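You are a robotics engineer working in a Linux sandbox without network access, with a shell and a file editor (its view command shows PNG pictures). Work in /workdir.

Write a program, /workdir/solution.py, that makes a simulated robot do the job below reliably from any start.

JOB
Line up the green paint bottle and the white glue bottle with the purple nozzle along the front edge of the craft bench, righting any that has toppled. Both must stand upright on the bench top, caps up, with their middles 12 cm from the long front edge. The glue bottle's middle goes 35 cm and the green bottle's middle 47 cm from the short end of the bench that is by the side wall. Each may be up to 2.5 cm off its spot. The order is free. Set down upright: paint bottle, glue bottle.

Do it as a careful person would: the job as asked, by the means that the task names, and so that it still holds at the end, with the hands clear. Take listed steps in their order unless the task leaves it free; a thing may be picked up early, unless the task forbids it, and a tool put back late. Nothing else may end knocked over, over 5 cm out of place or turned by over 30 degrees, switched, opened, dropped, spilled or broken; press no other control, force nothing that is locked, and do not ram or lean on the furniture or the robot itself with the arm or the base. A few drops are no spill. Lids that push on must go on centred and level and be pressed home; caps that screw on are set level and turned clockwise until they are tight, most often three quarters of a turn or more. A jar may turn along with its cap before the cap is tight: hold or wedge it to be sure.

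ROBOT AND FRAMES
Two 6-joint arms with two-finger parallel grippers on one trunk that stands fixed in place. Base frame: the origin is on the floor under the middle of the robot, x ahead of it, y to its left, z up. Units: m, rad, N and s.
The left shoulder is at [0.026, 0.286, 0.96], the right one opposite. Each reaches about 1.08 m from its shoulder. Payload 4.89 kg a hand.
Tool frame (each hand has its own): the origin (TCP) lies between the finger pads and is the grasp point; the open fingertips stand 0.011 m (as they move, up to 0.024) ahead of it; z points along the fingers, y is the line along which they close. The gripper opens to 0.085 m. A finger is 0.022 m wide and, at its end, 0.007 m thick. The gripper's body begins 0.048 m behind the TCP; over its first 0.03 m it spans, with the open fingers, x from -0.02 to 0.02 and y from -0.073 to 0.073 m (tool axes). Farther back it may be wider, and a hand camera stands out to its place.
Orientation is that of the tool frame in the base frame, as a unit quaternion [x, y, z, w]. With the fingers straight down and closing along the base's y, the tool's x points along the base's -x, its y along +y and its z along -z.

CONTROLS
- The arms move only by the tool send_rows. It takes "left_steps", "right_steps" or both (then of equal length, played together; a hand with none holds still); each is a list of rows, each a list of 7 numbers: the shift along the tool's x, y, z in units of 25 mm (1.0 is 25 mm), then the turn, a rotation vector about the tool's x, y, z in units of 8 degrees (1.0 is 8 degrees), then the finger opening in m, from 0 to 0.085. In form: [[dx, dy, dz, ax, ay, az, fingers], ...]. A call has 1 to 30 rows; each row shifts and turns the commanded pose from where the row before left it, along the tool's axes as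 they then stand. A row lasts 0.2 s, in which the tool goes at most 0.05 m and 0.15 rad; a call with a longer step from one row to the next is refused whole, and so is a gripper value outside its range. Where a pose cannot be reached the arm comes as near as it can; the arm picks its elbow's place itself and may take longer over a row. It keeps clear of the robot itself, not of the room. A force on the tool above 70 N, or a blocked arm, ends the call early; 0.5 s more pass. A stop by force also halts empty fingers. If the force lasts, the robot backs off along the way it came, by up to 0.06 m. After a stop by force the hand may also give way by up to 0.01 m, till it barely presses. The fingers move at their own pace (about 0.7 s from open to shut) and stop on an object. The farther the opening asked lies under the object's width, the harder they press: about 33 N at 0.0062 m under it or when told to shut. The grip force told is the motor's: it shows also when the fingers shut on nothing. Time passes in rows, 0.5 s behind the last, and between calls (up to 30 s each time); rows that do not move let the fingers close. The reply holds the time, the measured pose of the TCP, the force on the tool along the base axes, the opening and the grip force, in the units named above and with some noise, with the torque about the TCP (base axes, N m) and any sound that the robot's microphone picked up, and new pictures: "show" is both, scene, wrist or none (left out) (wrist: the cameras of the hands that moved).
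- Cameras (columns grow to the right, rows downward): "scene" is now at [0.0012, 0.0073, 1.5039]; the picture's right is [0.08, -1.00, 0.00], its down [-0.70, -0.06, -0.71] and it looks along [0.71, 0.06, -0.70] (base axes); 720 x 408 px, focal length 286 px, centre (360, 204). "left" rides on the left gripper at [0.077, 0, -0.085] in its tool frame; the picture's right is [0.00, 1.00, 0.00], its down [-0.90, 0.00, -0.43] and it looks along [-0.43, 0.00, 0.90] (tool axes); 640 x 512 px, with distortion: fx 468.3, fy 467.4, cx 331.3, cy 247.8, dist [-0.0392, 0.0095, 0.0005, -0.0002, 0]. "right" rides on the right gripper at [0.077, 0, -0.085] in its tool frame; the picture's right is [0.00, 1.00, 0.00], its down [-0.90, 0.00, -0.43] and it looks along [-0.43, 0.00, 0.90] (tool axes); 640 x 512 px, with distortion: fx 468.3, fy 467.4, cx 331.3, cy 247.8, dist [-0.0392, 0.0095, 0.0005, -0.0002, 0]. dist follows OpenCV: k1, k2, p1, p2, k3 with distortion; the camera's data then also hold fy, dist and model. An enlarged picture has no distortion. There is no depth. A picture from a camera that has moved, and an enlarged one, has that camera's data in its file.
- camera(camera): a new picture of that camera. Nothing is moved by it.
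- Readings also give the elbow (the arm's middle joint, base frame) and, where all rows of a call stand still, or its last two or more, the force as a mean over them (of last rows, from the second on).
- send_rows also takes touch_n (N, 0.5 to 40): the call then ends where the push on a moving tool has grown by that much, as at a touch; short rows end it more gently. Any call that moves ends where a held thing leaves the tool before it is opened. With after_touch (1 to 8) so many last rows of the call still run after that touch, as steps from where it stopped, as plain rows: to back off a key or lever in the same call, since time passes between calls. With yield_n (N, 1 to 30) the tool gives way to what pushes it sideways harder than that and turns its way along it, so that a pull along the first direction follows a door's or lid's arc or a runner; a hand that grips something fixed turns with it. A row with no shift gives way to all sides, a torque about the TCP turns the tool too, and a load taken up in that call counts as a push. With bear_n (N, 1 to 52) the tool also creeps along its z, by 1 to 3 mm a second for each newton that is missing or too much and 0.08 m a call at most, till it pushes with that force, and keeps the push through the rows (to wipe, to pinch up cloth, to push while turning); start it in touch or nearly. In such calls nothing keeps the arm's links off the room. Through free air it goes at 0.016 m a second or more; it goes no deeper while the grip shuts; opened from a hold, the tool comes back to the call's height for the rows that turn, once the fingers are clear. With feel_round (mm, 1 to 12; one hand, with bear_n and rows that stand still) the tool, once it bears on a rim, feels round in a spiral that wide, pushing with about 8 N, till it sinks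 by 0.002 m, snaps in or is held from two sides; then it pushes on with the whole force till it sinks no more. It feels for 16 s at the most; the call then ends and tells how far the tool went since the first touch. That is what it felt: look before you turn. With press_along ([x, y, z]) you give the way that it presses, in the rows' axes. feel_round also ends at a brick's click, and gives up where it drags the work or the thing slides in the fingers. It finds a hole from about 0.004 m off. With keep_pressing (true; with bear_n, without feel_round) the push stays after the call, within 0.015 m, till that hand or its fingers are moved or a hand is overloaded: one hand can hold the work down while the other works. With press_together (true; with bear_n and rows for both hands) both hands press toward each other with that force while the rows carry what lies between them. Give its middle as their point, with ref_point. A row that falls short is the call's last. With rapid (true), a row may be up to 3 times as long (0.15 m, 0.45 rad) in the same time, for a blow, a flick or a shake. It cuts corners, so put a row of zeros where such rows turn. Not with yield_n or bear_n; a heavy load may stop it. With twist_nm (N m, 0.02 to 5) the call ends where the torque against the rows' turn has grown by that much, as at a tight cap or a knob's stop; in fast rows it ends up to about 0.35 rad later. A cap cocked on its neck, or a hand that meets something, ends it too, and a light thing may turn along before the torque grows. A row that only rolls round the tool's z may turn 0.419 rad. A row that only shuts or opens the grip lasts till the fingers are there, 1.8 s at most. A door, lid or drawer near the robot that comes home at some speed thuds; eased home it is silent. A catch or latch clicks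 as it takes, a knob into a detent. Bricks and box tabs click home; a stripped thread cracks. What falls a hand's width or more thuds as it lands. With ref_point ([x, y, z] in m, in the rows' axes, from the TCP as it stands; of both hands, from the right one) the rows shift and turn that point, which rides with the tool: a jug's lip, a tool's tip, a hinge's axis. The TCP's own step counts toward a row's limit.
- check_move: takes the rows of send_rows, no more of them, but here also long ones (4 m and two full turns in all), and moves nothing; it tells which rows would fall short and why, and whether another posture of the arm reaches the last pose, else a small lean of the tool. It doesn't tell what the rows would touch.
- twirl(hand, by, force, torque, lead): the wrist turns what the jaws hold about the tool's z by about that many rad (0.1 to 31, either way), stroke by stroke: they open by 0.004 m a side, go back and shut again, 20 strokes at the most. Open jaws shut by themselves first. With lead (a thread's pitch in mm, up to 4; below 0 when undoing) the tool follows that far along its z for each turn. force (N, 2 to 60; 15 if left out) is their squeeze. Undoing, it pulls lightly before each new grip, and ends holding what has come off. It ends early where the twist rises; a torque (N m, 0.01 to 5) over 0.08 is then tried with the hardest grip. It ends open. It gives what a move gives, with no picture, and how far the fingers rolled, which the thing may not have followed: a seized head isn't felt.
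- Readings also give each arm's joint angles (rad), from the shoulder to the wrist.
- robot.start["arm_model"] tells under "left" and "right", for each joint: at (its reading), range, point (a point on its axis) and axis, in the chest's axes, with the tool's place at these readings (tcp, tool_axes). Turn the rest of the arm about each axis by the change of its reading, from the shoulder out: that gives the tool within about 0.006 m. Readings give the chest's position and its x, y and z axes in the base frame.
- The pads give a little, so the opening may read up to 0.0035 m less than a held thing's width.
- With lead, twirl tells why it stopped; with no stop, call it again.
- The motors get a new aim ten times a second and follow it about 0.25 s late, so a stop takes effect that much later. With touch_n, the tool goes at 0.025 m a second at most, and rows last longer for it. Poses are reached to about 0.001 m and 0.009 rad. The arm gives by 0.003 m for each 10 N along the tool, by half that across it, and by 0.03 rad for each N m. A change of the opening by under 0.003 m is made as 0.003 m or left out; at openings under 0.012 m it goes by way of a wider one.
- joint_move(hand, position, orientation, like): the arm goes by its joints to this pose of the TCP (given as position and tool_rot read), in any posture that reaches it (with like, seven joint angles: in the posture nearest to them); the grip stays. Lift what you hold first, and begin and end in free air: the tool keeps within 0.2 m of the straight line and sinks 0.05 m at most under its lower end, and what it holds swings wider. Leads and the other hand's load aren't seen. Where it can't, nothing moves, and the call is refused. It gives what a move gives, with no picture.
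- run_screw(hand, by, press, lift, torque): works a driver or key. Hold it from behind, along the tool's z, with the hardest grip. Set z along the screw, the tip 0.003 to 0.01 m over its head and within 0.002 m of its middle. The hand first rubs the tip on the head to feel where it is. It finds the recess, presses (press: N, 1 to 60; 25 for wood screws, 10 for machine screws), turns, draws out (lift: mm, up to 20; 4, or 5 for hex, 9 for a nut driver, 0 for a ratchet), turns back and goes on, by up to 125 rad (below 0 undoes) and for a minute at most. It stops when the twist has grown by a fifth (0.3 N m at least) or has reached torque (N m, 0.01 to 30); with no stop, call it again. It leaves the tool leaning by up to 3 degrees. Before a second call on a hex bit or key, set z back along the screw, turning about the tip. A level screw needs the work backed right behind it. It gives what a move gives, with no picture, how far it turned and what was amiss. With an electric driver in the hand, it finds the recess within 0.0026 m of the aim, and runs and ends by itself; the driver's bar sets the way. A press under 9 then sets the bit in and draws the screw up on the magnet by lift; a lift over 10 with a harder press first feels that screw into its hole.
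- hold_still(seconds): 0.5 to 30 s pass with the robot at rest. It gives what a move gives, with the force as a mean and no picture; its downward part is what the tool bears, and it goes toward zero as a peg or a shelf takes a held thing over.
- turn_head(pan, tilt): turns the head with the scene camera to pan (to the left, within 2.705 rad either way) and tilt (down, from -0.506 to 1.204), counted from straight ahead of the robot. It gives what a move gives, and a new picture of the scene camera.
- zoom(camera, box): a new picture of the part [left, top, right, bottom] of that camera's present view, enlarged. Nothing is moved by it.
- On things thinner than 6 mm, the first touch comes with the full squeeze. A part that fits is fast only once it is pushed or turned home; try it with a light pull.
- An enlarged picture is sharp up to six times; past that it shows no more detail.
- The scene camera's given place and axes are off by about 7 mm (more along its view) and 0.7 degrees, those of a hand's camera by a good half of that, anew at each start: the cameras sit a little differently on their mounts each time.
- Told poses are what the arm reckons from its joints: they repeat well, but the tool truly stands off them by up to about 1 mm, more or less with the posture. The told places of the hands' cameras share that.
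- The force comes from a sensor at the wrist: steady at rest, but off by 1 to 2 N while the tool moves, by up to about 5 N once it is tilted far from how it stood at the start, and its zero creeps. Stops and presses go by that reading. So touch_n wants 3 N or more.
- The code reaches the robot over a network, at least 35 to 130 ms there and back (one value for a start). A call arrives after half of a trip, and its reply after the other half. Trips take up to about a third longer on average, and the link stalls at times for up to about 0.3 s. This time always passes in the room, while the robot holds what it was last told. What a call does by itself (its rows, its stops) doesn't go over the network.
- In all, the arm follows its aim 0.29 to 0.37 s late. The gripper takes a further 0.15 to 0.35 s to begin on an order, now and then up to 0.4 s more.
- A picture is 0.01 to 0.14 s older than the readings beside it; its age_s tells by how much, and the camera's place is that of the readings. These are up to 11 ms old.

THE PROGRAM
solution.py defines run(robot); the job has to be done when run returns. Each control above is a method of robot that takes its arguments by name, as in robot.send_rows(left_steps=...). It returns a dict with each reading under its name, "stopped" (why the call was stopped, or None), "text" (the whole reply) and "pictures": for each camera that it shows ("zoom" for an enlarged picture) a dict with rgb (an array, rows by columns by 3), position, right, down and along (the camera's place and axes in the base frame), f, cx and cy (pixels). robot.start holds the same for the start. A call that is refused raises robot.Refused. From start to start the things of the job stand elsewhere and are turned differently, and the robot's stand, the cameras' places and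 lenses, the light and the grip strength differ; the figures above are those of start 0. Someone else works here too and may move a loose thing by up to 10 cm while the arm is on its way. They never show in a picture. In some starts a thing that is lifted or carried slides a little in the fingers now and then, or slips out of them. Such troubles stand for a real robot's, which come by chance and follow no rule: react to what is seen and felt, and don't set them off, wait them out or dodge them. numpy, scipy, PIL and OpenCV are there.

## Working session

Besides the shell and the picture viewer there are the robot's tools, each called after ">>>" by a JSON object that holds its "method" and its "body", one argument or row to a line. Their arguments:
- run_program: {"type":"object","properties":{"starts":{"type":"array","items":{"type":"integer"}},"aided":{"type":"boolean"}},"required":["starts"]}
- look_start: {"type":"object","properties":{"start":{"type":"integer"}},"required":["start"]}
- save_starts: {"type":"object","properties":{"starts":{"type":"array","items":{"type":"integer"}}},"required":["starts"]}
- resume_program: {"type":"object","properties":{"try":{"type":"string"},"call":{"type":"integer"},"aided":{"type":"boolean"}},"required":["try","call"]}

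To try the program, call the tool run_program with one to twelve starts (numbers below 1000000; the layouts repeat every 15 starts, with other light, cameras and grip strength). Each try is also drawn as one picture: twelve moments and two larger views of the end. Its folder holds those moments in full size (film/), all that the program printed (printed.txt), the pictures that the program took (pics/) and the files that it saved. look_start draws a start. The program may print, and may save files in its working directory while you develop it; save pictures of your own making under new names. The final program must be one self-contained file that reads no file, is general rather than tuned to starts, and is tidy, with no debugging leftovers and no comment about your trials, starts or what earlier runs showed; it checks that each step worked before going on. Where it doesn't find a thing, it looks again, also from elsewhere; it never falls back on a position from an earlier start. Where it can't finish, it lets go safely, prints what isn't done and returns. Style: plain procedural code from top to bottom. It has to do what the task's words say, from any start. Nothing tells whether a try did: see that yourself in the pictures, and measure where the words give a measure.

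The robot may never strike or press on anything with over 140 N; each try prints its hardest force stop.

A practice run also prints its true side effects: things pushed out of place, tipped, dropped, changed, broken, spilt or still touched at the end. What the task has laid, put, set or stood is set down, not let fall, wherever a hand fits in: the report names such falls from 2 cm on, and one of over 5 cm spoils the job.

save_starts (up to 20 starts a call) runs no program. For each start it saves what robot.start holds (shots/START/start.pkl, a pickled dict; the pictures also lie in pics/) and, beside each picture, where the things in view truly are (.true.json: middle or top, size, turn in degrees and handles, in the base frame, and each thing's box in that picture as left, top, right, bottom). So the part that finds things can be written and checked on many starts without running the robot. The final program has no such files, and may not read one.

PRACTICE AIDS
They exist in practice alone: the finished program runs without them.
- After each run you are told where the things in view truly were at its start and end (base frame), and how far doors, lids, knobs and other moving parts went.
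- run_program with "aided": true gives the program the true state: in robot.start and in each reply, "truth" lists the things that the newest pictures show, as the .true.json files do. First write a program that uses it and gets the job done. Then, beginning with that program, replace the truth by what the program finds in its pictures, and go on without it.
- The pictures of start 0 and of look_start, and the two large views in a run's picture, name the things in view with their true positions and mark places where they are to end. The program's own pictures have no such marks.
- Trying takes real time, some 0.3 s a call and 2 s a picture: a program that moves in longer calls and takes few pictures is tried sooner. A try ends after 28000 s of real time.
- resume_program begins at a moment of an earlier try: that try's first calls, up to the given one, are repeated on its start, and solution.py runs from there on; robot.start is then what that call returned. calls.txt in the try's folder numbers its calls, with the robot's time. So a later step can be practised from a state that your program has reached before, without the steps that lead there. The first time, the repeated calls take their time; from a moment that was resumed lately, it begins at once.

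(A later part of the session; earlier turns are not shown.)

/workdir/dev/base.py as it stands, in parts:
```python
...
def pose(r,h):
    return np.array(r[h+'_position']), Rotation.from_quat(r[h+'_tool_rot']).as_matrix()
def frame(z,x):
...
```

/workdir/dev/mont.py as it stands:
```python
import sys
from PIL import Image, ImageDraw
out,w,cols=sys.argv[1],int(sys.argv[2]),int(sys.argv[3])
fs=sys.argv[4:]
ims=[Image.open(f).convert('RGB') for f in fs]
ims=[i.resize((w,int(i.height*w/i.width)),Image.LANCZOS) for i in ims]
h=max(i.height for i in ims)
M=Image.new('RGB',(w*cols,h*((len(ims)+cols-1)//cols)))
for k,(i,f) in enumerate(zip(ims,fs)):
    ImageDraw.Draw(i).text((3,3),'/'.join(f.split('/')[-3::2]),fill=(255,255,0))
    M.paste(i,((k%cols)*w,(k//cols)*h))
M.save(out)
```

```bash
cd /workdir; for s in 4; do echo == $s; grep -v '^\.\.\.' runs/004_start$s/printed.txt | sed -E 's/ T=\[[^]]*\]//; s/ q=\[[^]]*\]//; s/\| threa.*//' | cut -c1-190 | tail -n +11; done; for s in 0 2 3 5 6; do echo == $s;  grep -E '^T (nudged|down|gdown)' runs/004_start$s/printed.txt | sed 's/| threa.*//'| cut -c1-200; done
```

```text
== 4
left t=10.2 p=[0.7234, 0.1759, 0.8923] F=[-1.5, -0.9, 0.1] w=0.0853 g=0.1 stop=None
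T at 10.2 paint [0.724, 0.187, 0.889] y180.0 t90 f0.855 | glue  [0.781, -0.237, 0.947] y-122.0 t0 f0.86 | pink  [0.72, 0.28, 0.888] y92.0 t106 f0.86 
grip t=12.9 p=[0.7236, 0.1758, 0.8919] F=[-1.8, -1.0, -0.1] w=0.0556 g=18.5 stop=None
left t=15.3 p=[0.7241, 0.191, 0.892] F=[-0.6, -1.8, -0.2] w=0.0556 g=17.7 stop=None
T nudged 15.3 paint [0.725, 0.202, 0.889] y180.0 t90 f0.855 | glue  [0.781, -0.237, 0.947] y-122.0 t0 f0.86 | pink  [0.719, 0.288, 0.887] y-98.0 t90 f0.86 
left t=16.5 p=[0.7245, 0.1882, 0.892] F=[-1.8, -0.7, -2.0] w=0.0556 g=18.0 stop=None
T b 16.5 paint [0.725, 0.199, 0.889] y-180.0 t90 f0.855 | glue  [0.781, -0.237, 0.947] y-122.0 t0 f0.86 | pink  [0.719, 0.288, 0.887] y-81.0 t90 f0.86 
left t=18.3 p=[0.7237, 0.1558, 0.9071] F=[-1.6, -0.6, -4.1] w=0.0556 g=17.7 stop=None
T backed 18.3 paint [0.724, 0.167, 0.904] y179.0 t90 f0.871 | glue  [0.781, -0.237, 0.947] y-122.0 t0 f0.86 | pink  [0.719, 0.288, 0.887] y-81.0 t90 f0.86
left t=20.5 p=[0.7161, 0.1, 0.9576] F=[0.5, 0.3, -4.1] w=0.0556 g=17.7 stop=None
T carry 20.5 paint [0.714, 0.107, 0.949] y-83.0 t60 f0.881 | glue  [0.781, -0.237, 0.947] y-122.0 t0 f0.86 | pink  [0.719, 0.288, 0.887] y-81.0 t90 f0.86 
left t=22.5 p=[0.7034, 0.0567, 0.9791] F=[2.0, 1.9, -5.8] w=0.0556 g=17.7 stop=None
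T carry 22.5 paint [0.702, 0.059, 0.968] y-54.0 t30 f0.883 | glue  [0.781, -0.237, 0.947] y-122.0 t0 f0.86 
left t=24.5 p=[0.6876, 0.0106, 0.9745] F=[2.1, 3.1, -7.2] w=0.0556 g=17.8 stop=None
T carry 24.5 paint [0.692, 0.01, 0.958] y-29.0 t3 f0.877 | glue  [0.781, -0.237, 0.947] y-122.0 t0 f0.86 | pink  [0.719, 0.288, 0.887] y-81.0 t90 f0.86 
left t=26.6 p=[0.6875, 0.0104, 0.9567] F=[2.5, 2.8, -6.1] w=0.0556 g=18.0 stop=stopped in row 8 (left hand): the force on the tool changed by as much as was asked; the commanded pose now lie
T down 26.6 paint [0.692, 0.01, 0.94] y-29.0 t3 f0.859 | glue  [0.781, -0.237, 0.947] y-122.0 t0 f0.86 | pink  [0.719, 0.288, 0.887] y-81.0 t90 f0.86 
grip t=28.6 p=[0.6875, 0.0104, 0.9567] F=[1.8, 2.8, -4.1] w=0.0853 g=0.1 stop=None
left t=30.0 p=[0.6193, 0.0363, 0.9906] F=[2.2, 2.8, -3.7] w=0.0853 g=0.0 stop=None
T out 30.0 paint [0.696, 0.009, 0.939] y-29.0 t0 f0.86 | glue  [0.781, -0.237, 0.947] y-122.0 t0 f0.86 | pink  [0.719, 0.288, 0.887] y-81.0 t90 f0.86 
left t=33.8 p=[0.4503, 0.2995, 1.2506] F=[0.2, -0.6, -0.2] w=0.0853 g=0.0 stop=None
T home 33.8 paint [0.696, 0.009, 0.939] y-29.0 t0 f0.86 | glue  [0.781, -0.237, 0.947] y-122.0 t0 f0.86
right t=36.4 p=[0.7292, -0.2367, 1.2034] F=[-0.2, -0.4, 0.1] w=0.0853 g=0.1 stop=None
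T gpre0.2 36.4 paint [0.696, 0.009, 0.939] y-29.0 t0 f0.86 | glue  [0.781, -0.237, 0.947] y-122.0 t0 f0.86
right t=37.8 p=[0.755, -0.2369, 1.1072] F=[-0.7, 1.2, 0.7] w=0.0853 g=0.1 stop=None
T gpre0.1 37.8 paint [0.696, 0.009, 0.939] y-29.0 t0 f0.86 | glue  [0.781, -0.237, 0.947] y-122.0 t0 f0.86
right t=39.0 p=[0.7656, -0.2369, 1.0676] F=[-0.6, 0.4, 0.5] w=0.0853 g=0.0 stop=None
T gpre0.06 39.0 paint [0.696, 0.009, 0.939] y-29.0 t0 f0.86 | glue  [0.781, -0.237, 0.947] y-122.0 t0 f0.86
right t=40.0 p=[0.7655, -0.2371, 1.0677] F=[-0.6, 0.3, 0.8] w=0.0853 g=0.1 stop=None
T gpre0.06 40.0 paint [0.696, 0.009, 0.939] y-29.0 t0 f0.86 | glue  [0.781, -0.237, 0.947] y-122.0 t0 f0.86
right t=41.4 p=[0.7805, -0.2368, 1.0109] F=[-0.2, 0.2, 0.5] w=0.0853 g=0.2 stop=None
T gat 41.4 paint [0.696, 0.009, 0.939] y-29.0 t0 f0.86 | glue  [0.781, -0.237, 0.947] y-122.0 t0 f0.86
grip t=43.6 p=[0.7803, -0.2368, 1.0106] F=[-0.5, 0.0, 0.7] w=0.0293 g=29.5 stop=None
right t=45.0 p=[0.7812, -0.2373, 1.0341] F=[-0.4, 0.6, -2.7] w=0.0293 g=29.5 stop=None
T glift 45.0 paint [0.696, 0.009, 0.939] y-29.0 t0 f0.86 | glue  [0.782, -0.237, 0.971] y-122.0 t0 f0.883
right t=47.0 p=[0.7358, -0.1736, 1.0363] F=[0.8, -0.3, 1.9] w=0.0188 g=0.3 stop=stopped in row 4 (right hand): the held thing left the tool; the commanded pose is now the measured one
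T gcarry 47.0 paint [0.696, 0.009, 0.939] y-29.0 t0 f0.86 | glue  [0.737, -0.172, 0.948] y-119.0 t0 f0.86
right t=48.6 p=[0.6903, -0.1101, 1.0362] F=[0.6, -0.7, 3.2] w=0.0153 g=29.8 stop=None
T gcarry 48.6 paint [0.696, 0.009, 0.939] y-29.0 t0 f0.86 | glue  [0.693, -0.11, 0.948] y-119.0 t0 f0.86 | pink  [0.719, 0.288, 0.887] y-81.0 t90 f0.86
right t=49.7 p=[0.6899, -0.1097, 1.0363] F=[0.3, 0.2, 2.0] w=0.0153 g=29.8 stop=stopped in row 2 (right hand): the force on the tool changed by as much as was asked; the commanded pose now l
T gdown 49.7 paint [0.696, 0.009, 0.939] y-29.0 t0 f0.86 | glue  [0.693, -0.11, 0.948] y-119.0 t1 f0.86 | pink  [0.719, 0.288, 0.887] y-81.0 t90 f0.86
grip t=52.3 p=[0.69, -0.1098, 1.0361] F=[0.1, 0.3, 0.5] w=0.0853 g=0.2 stop=None
right t=53.9 p=[0.6514, -0.1104, 1.1813] F=[-0.6, 0.6, 0.1] w=0.0853 g=0.1 stop=None
T end 53.9 paint [0.696, 0.009, 0.939] y-29.0 t0 f0.86 | glue  [0.693, -0.11, 0.947] y-119.0 t0 f0.86
== 0
T nudged 14.9 paint [0.724, 0.204, 0.889] y-180.0 t90 f0.855 | glue  [0.788, -0.264, 0.947] y44.0 t0 f0.86 | pink  [0.72, 0.29, 0.887] y-74.0 t90 f0.86 
T down 26.2 paint [0.691, 0.01, 0.939] y-29.0 t0 f0.86 | glue  [0.788, -0.264, 0.947] y44.0 t0 f0.86
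T gdown 48.7 paint [0.691, 0.009, 0.939] y-29.0 t0 f0.86 | glue  [0.689, -0.11, 0.948] y45.0 t0 f0.86 | pink  [0.72, 0.29, 0.887] y-74.0 t90 f0.86
== 2
T nudged 15.4 paint [0.724, 0.202, 0.889] y-179.0 t90 f0.856 | glue  [0.737, -0.235, 0.947] y-138.0 t0 f0.86 | pink  [0.72, 0.289, 0.887] y-82.0 t90 f0.86 
T down 27.6 paint [0.694, 0.009, 0.939] y-29.0 t0 f0.86 | glue  [0.737, -0.235, 0.947] y-138.0 t0 f0.86 | pink  [0.72, 0.289, 0.887] y-82.0 t90 f0.86
T gdown 50.9 paint [0.694, 0.009, 0.939] y-29.0 t0 f0.86 | glue  [0.691, -0.111, 0.948] y-138.0 t0 f0.86 | pink  [0.72, 0.289, 0.887] y-82.0 t90 f0.86
== 3
T nudged 15.6 paint [0.724, 0.153, 0.889] y180.0 t90 f0.856 | glue  [0.738, -0.245, 0.947] y168.0 t0 f0.86 | pink  [0.72, 0.239, 0.887] y-87.0 t90 f0.86 
T down 26.4 paint [0.691, -0.039, 0.939] y-29.0 t1 f0.86 | glue  [0.738, -0.245, 0.947] y168.0 t0 f0.86 | pink  [0.72, 0.239, 0.887] y-87.0 t90 f0.86 
T gdown 49.9 paint [0.693, -0.039, 0.939] y-29.0 t0 f0.86 | glue  [0.69, -0.16, 0.948] y168.0 t0 f0.86 | pink  [0.72, 0.239, 0.887] y-87.0 t90 f0.86
== 5
T nudged 14.5 paint [0.724, 0.202, 0.889] y-180.0 t90 f0.855 | glue  [0.761, -0.193, 0.947] y137.0 t0 f0.86 | pink  [0.72, 0.288, 0.887] y-106.0 t90 f0.86 
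T down 25.5 paint [0.692, 0.01, 0.939] y-29.0 t0 f0.86 | glue  [0.761, -0.193, 0.947] y137.0 t0 f0.86 | pink  [0.72, 0.288, 0.887] y-106.0 t90 f0.86
T gdown 47.8 paint [0.691, 0.01, 0.939] y-29.0 t0 f0.86 | glue  [0.69, -0.109, 0.948] y136.0 t0 f0.86 | pink  [0.72, 0.288, 0.887] y-106.0 t90 f0.86
== 6
T nudged 15.9 paint [0.724, 0.153, 0.89] y180.0 t90 f0.857 | glue  [0.776, -0.304, 0.947] y-77.0 t0 f0.86 | pink  [0.72, 0.239, 0.887] y85.0 t90 f0.86 
T down 28.2 paint [0.689, -0.04, 0.939] y-29.0 t0 f0.86 | glue  [0.776, -0.304, 0.947] y-77.0 t0 f0.86 | pink  [0.72, 0.239, 0.887] y-91.0 t90 f0.86
T gdown 52.4 paint [0.69, -0.041, 0.939] y-29.0 t0 f0.86 | glue  [0.69, -0.16, 0.948] y-77.0 t0 f0.86 | pink  [0.72, 0.239, 0.887] y-91.0 t90 f0.86
```

```bash
cd /workdir/runs/004_start4/pics; ls *left.png *right.png | tr '\n' ' '; python3 ../../../dev/mont.py /tmp/a.png 400 4 002_left.png 003_left.png 006_left.png 008_left.png 010_left.png 013_left.png 016_left.png 022_right.png 024_right.png 025_right.png 026_right.png 013_scene.png
```

```text
000_left.png 000_right.png 002_left.png 004_left.png 005_left.png 006_left.png 007_left.png 010_left.png 012_left.png 013_left.png 014_left.png 015_left.png 016_left.png 018_left.png 019_left.png 020_right.png 021_right.png 022_right.png 024_right.png 025_right.png 027_right.png 028_right.png 029_right.png 030_right.png 032_right.png Traceback (most recent call last):
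  File "/workdir/runs/004_start4/pics/../../../dev/mont.py", line 5, in <module>
    ims=[Image.open(f).convert('RGB') for f in fs]
         ~~~~~~~~~~^^^
    fp = builtins.open(filename, "rb")
FileNotFoundError: [Errno 2] No such file or directory: '003_left.png'
```

View /tmp/a.png

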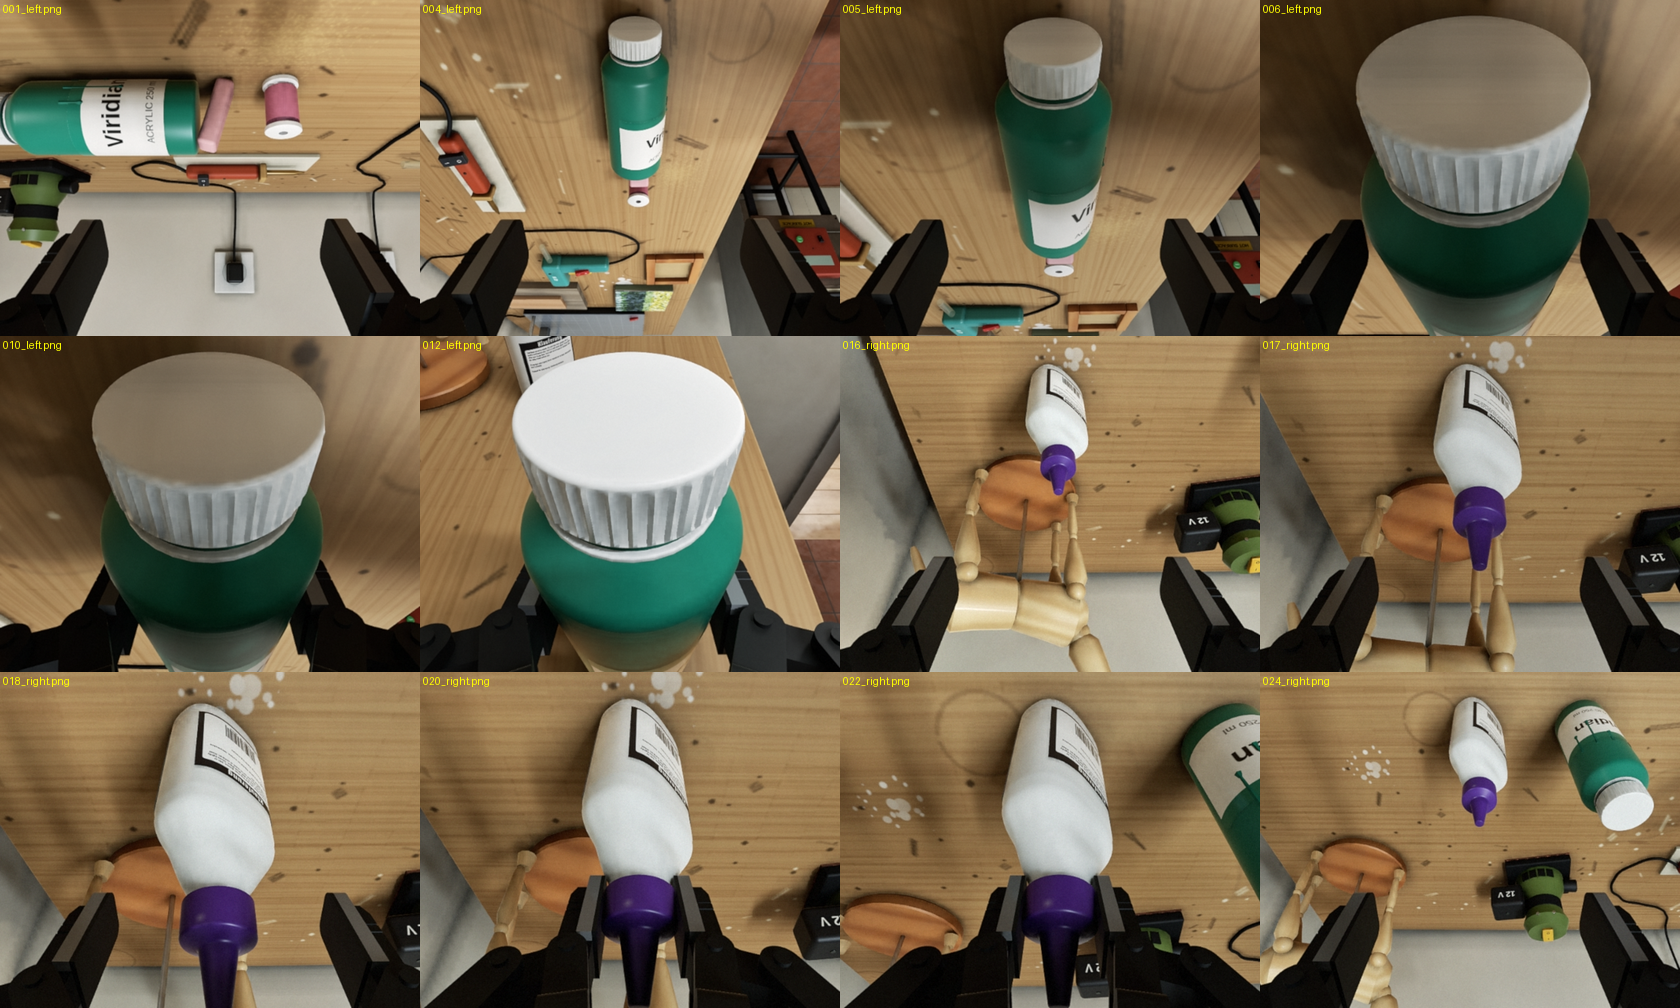

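```bash
cd /workdir/runs/004_start4/pics; python3 ../../../dev/mont.py /tmp/a.png 340 4 002_left.png 004_left.png 006_left.png 007_left.png 012_left.png 015_left.png 018_left.png 015_scene.png 022_right.png 027_right.png 028_right.png 032_right.png
```

```text
(no output)
```

View /tmp/a.png

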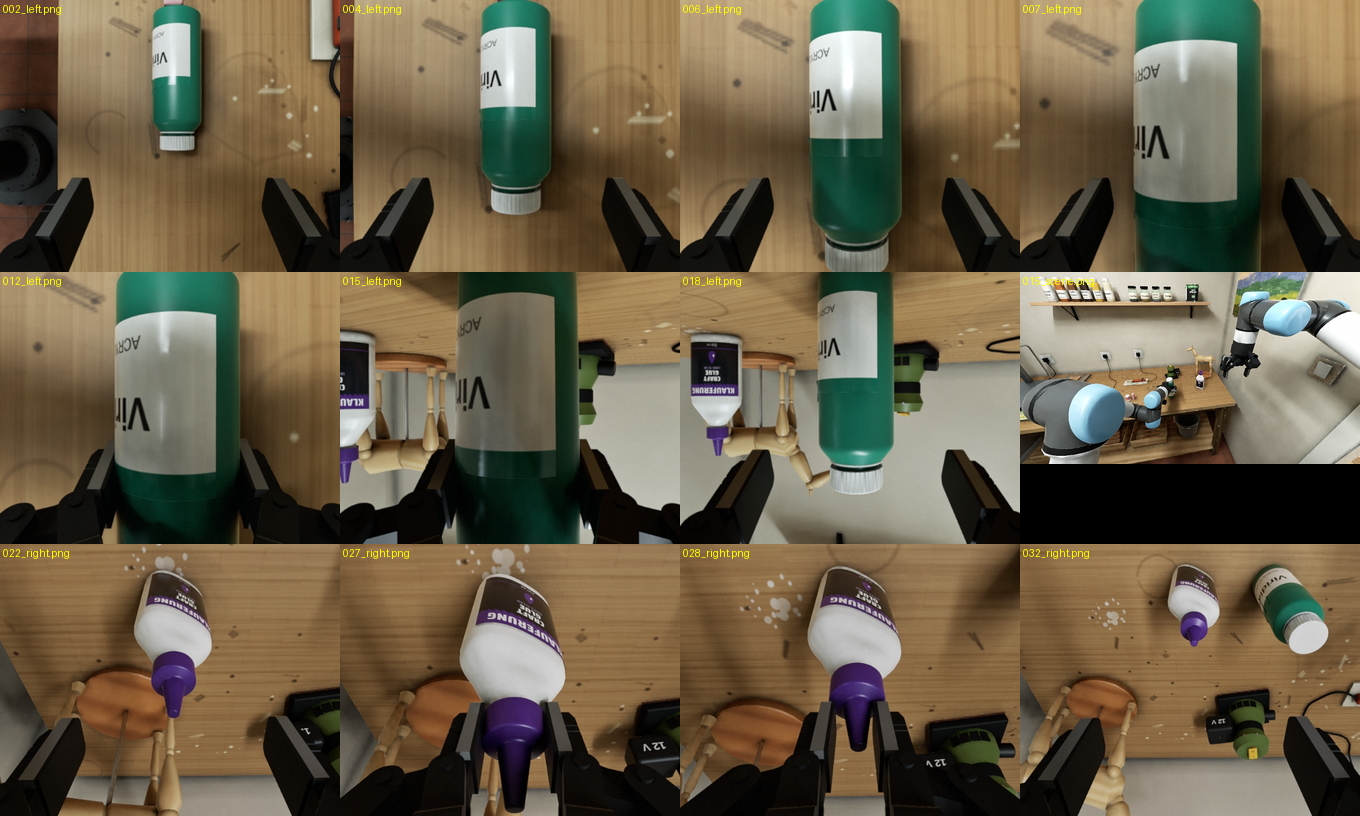

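>>> {"method": "save_starts", "body": {
  "starts": [16,31,46,61,76,91,100,101,102,103,104,105,107,108,109,110,111,112,113,114]
}}

```text
shots/16: start.pkl, pics/000_scene.true.json, pics/000_right.true.json, pics/000_left.true.json
shots/31: start.pkl, pics/000_scene.true.json, pics/000_right.true.json, pics/000_left.true.json
shots/46: start.pkl, pics/000_scene.true.json, pics/000_right.true.json, pics/000_left.true.json
shots/61: start.pkl, pics/000_scene.true.json, pics/000_right.true.json, pics/000_left.true.json
shots/76: start.pkl, pics/000_scene.true.json, pics/000_right.true.json, pics/000_left.true.json
shots/91: start.pkl, pics/000_scene.true.json, pics/000_right.true.json, pics/000_left.true.json
shots/100: start.pkl, pics/000_scene.true.json, pics/000_right.true.json, pics/000_left.true.json
shots/101: start.pkl, pics/000_scene.true.json, pics/000_right.true.json, pics/000_left.true.json
shots/102: start.pkl, pics/000_scene.true.json, pics/000_right.true.json, pics/000_left.true.json
shots/103: start.pkl, pics/000_scene.true.json, pics/000_right.true.json, pics/000_left.true.json
shots/104: start.pkl, pics/000_scene.true.json, pics/000_right.true.json, pics/000_left.true.json
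shots/105: start.pkl, pics/000_scene.true.json, pics/000_right.true.json, pics/000_left.true.json
shots/107: start.pkl, pics/000_scene.true.json, pics/000_right.true.json, pics/000_left.true.json
shots/108: start.pkl, pics/000_scene.true.json, pics/000_right.true.json, pics/000_left.true.json
shots/109: start.pkl, pics/000_scene.true.json, pics/000_right.true.json, pics/000_left.true.json
shots/110: start.pkl, pics/000_scene.true.json, pics/000_right.true.json, pics/000_left.true.json
shots/111: start.pkl, pics/000_scene.true.json, pics/000_right.true.json, pics/000_left.true.json
shots/112: start.pkl, pics/000_scene.true.json, pics/000_right.true.json, pics/000_left.true.json
shots/113: start.pkl, pics/000_scene.true.json, pics/000_right.true.json, pics/000_left.true.json
shots/114: start.pkl, pics/000_scene.true.json, pics/000_right.true.json, pics/000_left.true.json
```

```bash
cd /workdir; cat > dev/col.py <<'EOF'
import pickle,glob,json,numpy as np,cv2,os
rows={}
for d in sorted(glob.glob('shots/*'),key=lambda s:int(s.split('/')[1])):
    s=pickle.load(open(d+'/start.pkl','rb'))
    T={}
    for c in ('scene','left','right'):
        for t in json.load(open(f'{d}/pics/000_{c}.true.json'))['things']: T[t['name']]=t
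    if int(d.split('/')[1])>15: print(d,T['craft bench']['top'],T['craft bench']['yaw'],T['glue bottle']['centre'],T['paint bottle']['centre'],end=' || ' if int(d.split('/')[1])%2 else '\n')
    for c,p in s['pictures'].items():
        x=cv2.blur(p['rgb'].astype(np.float32),(3,3))+8
        a=np.log(x[...,0]/x[...,1]); b=np.log(x[...,2]/x[...,1])
        m=(a>0.05)&(a<0.42)&(b<-0.3)&(x[...,1]>60)
        rows.setdefault(c,[]).append([np.median(a[m]),np.median(b[m]),np.median(x[...,1][m]),m.mean()])
for c,r in rows.items():
    r=np.array(r); print(c,'min',r.min(0).round(2),'med',np.median(r,0).round(2),'max',r.max(0).round(2))
EOF
python3 dev/col.py
```

```text
shots/16 [0.215, 1.022, 0.86] -45.0 [0.699, 0.415, 0.947] [0.344, 0.68, 0.889]
shots/31 [0.215, 1.022, 0.86] -45.0 [0.699, 0.415, 0.947] [0.344, 0.68, 0.889] || shots/46 [0.215, 1.022, 0.86] -45.0 [0.699, 0.415, 0.947] [0.344, 0.68, 0.889]
shots/61 [0.215, 1.022, 0.86] -45.0 [0.699, 0.415, 0.947] [0.344, 0.68, 0.889] || shots/76 [0.215, 1.022, 0.86] -45.0 [0.699, 0.415, 0.947] [0.344, 0.68, 0.889]
shots/91 [0.216, 1.022, 0.86] -45.0 [0.699, 0.414, 0.947] [0.344, 0.68, 0.889] || shots/100 [0.875, 0.47, 0.86] -90.0 [0.752, -0.254, 0.947] [0.724, 0.137, 0.889]
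shots/101 [0.875, 0.52, 0.86] -90.0 [0.777, -0.198, 0.947] [0.724, 0.187, 0.889] || shots/102 [0.875, 0.52, 0.86] -90.0 [0.751, -0.239, 0.947] [0.724, 0.187, 0.889]
shots/103 [0.875, 0.52, 0.86] -90.0 [0.739, -0.264, 0.947] [0.724, 0.187, 0.889] || shots/104 [0.875, 0.52, 0.86] -90.0 [0.746, -0.261, 0.947] [0.724, 0.187, 0.889]
shots/105 [0.875, 0.52, 0.86] -90.0 [0.788, -0.264, 0.947] [0.724, 0.187, 0.889] || shots/107 [0.875, 0.52, 0.86] -90.0 [0.737, -0.235, 0.947] [0.724, 0.187, 0.889] || shots/108 [0.875, 0.47, 0.86] -90.0 [0.738, -0.245, 0.947] [0.724, 0.137, 0.889]
shots/109 [0.875, 0.52, 0.86] -90.0 [0.781, -0.237, 0.947] [0.724, 0.187, 0.889] || shots/110 [0.875, 0.52, 0.86] -90.0 [0.761, -0.193, 0.947] [0.724, 0.187, 0.889]
shots/111 [0.875, 0.47, 0.86] -90.0 [0.776, -0.304, 0.947] [0.724, 0.137, 0.889] || shots/112 [0.875, 0.47, 0.86] -90.0 [0.763, -0.276, 0.947] [0.724, 0.137, 0.889]
shots/113 [0.875, 0.52, 0.86] -90.0 [0.798, -0.27, 0.947] [0.724, 0.187, 0.889] || shots/114 [0.875, 0.52, 0.86] -90.0 [0.744, -0.25, 0.947] [0.724, 0.187, 0.889]
scene min [ 0.13 -0.47 85.78  0.12] med [  0.22  -0.4  123.67   0.18] max [  0.27  -0.34 145.     0.28]
right min [ 0.13 -0.48 95.11  0.12] med [  0.22  -0.41 122.33   0.45] max [  0.26  -0.34 153.56   0.56]
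left min [  0.16  -0.49 110.22   0.39] med [  0.22  -0.39 127.     0.56] max [  0.26  -0.35 168.89   0.7 ]
```

```bash
cd /workdir; cat > dev/util.py <<'EOF'
import json,pickle,glob,os,sys,numpy as np,cv2
from PIL import Image
def load_pic(png):
    p=json.load(open(png[:-4]+'.json'))
    p={k:(np.array(v) if isinstance(v,list) else v) for k,v in p.items()}
    p['rgb']=np.array(Image.open(png).convert('RGB')); return p
def start_truth(n):
    T={}
    for c in ('scene','left','right'):
        for t in json.load(open(f'/workdir/shots/{n}/pics/000_{c}.true.json'))['things']: T[t['name']]=t
    return T
def true_corner(T):
    b=T['craft bench']; yaw=np.radians(b['yaw']+90)
    n=np.array([np.cos(yaw),np.sin(yaw)]); l=np.array([-n[1],n[0]])
    return np.array(b['top'][:2])-0.305*n-0.98*l, yaw
def montage(ims,w,cols,out):
    ims=[cv2.resize(i,(w,int(i.shape[0]*w/i.shape[1])),interpolation=cv2.INTER_AREA) for i in ims]
    h=max(i.shape[0] for i in ims); M=np.zeros((h*((len(ims)+cols-1)//cols),w*cols,3),np.uint8)
    for k,i in enumerate(ims): M[(k//cols)*h:(k//cols)*h+i.shape[0],(k%cols)*w:(k%cols+1)*w]=i
    Image.fromarray(M).save(out)
SHOTS=sorted(int(os.path.basename(d)) for d in glob.glob('/workdir/shots/*'))
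EOF
cat > dev/prof.py <<'EOF'
from util import *
# side elevation of the bottles: resample pictures on the vertical plane through the bottle that faces the camera
def elev(png,foot,axis=np.array([0,0,1.])):
    p=load_pic(png)
    K=np.array([[p['f'],0,p['cx']],[0,p['fy'],p['cy']],[0,0,1]]); img=cv2.undistort(p['rgb'],K,p['dist'])
    v=foot-p['position']; w=np.cross(axis,v); w/=np.linalg.norm(w)
    s,z=np.meshgrid(np.arange(-0.045,0.045,0.00025),np.arange(0.185,-0.01,-0.00025))
    P=foot+s[...,None]*w+z[...,None]*axis-p['position']
    d=P@p['along']; u=p['cx']+p['f']*(P@p['right'])/d; vv=p['cy']+p['fy']*(P@p['down'])/d
    o=cv2.remap(img,u.astype(np.float32),vv.astype(np.float32),cv2.INTER_CUBIC)
    for k in range(0,19):
        y=int((0.185-k*0.01)/0.00025); cv2.line(o,(0,y),(40,y),(255,255,0),1); cv2.putText(o,str(k*10),(42,y+4),0,0.4,(255,255,0))
        for x in range(-4,5): cv2.circle(o,(180+x*40,y),1,(255,0,0),-1)
    return o
R='/workdir/runs/004_start'
ims=[elev(R+'4/pics/018_left.png',np.array([0.696,0.009,0.86])),elev(R+'4/pics/002_left.png',np.array([0.724,0.266,0.889]),np.array([0,-1.,0])),elev(R+'4/pics/018_left.png',np.array([0.781,-0.237,0.86])),elev(R+'5/pics/018_left.png',np.array([0.761,-0.193,0.86])),elev(R+'3/pics/018_left.png',np.array([0.738,-0.245,0.86]))]
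montage(ims,360,5,'/tmp/a.png')
EOF
cd dev; ls ../runs/004_start5/pics/018* ../runs/004_start3/pics/018*; python3 prof.py
```

```text
../runs/004_start3/pics/018_left.json
../runs/004_start3/pics/018_left.png
../runs/004_start3/pics/018_scene.json
../runs/004_start3/pics/018_scene.png
../runs/004_start5/pics/018_left.json
../runs/004_start5/pics/018_left.png
../runs/004_start5/pics/018_scene.json
../runs/004_start5/pics/018_scene.png
```

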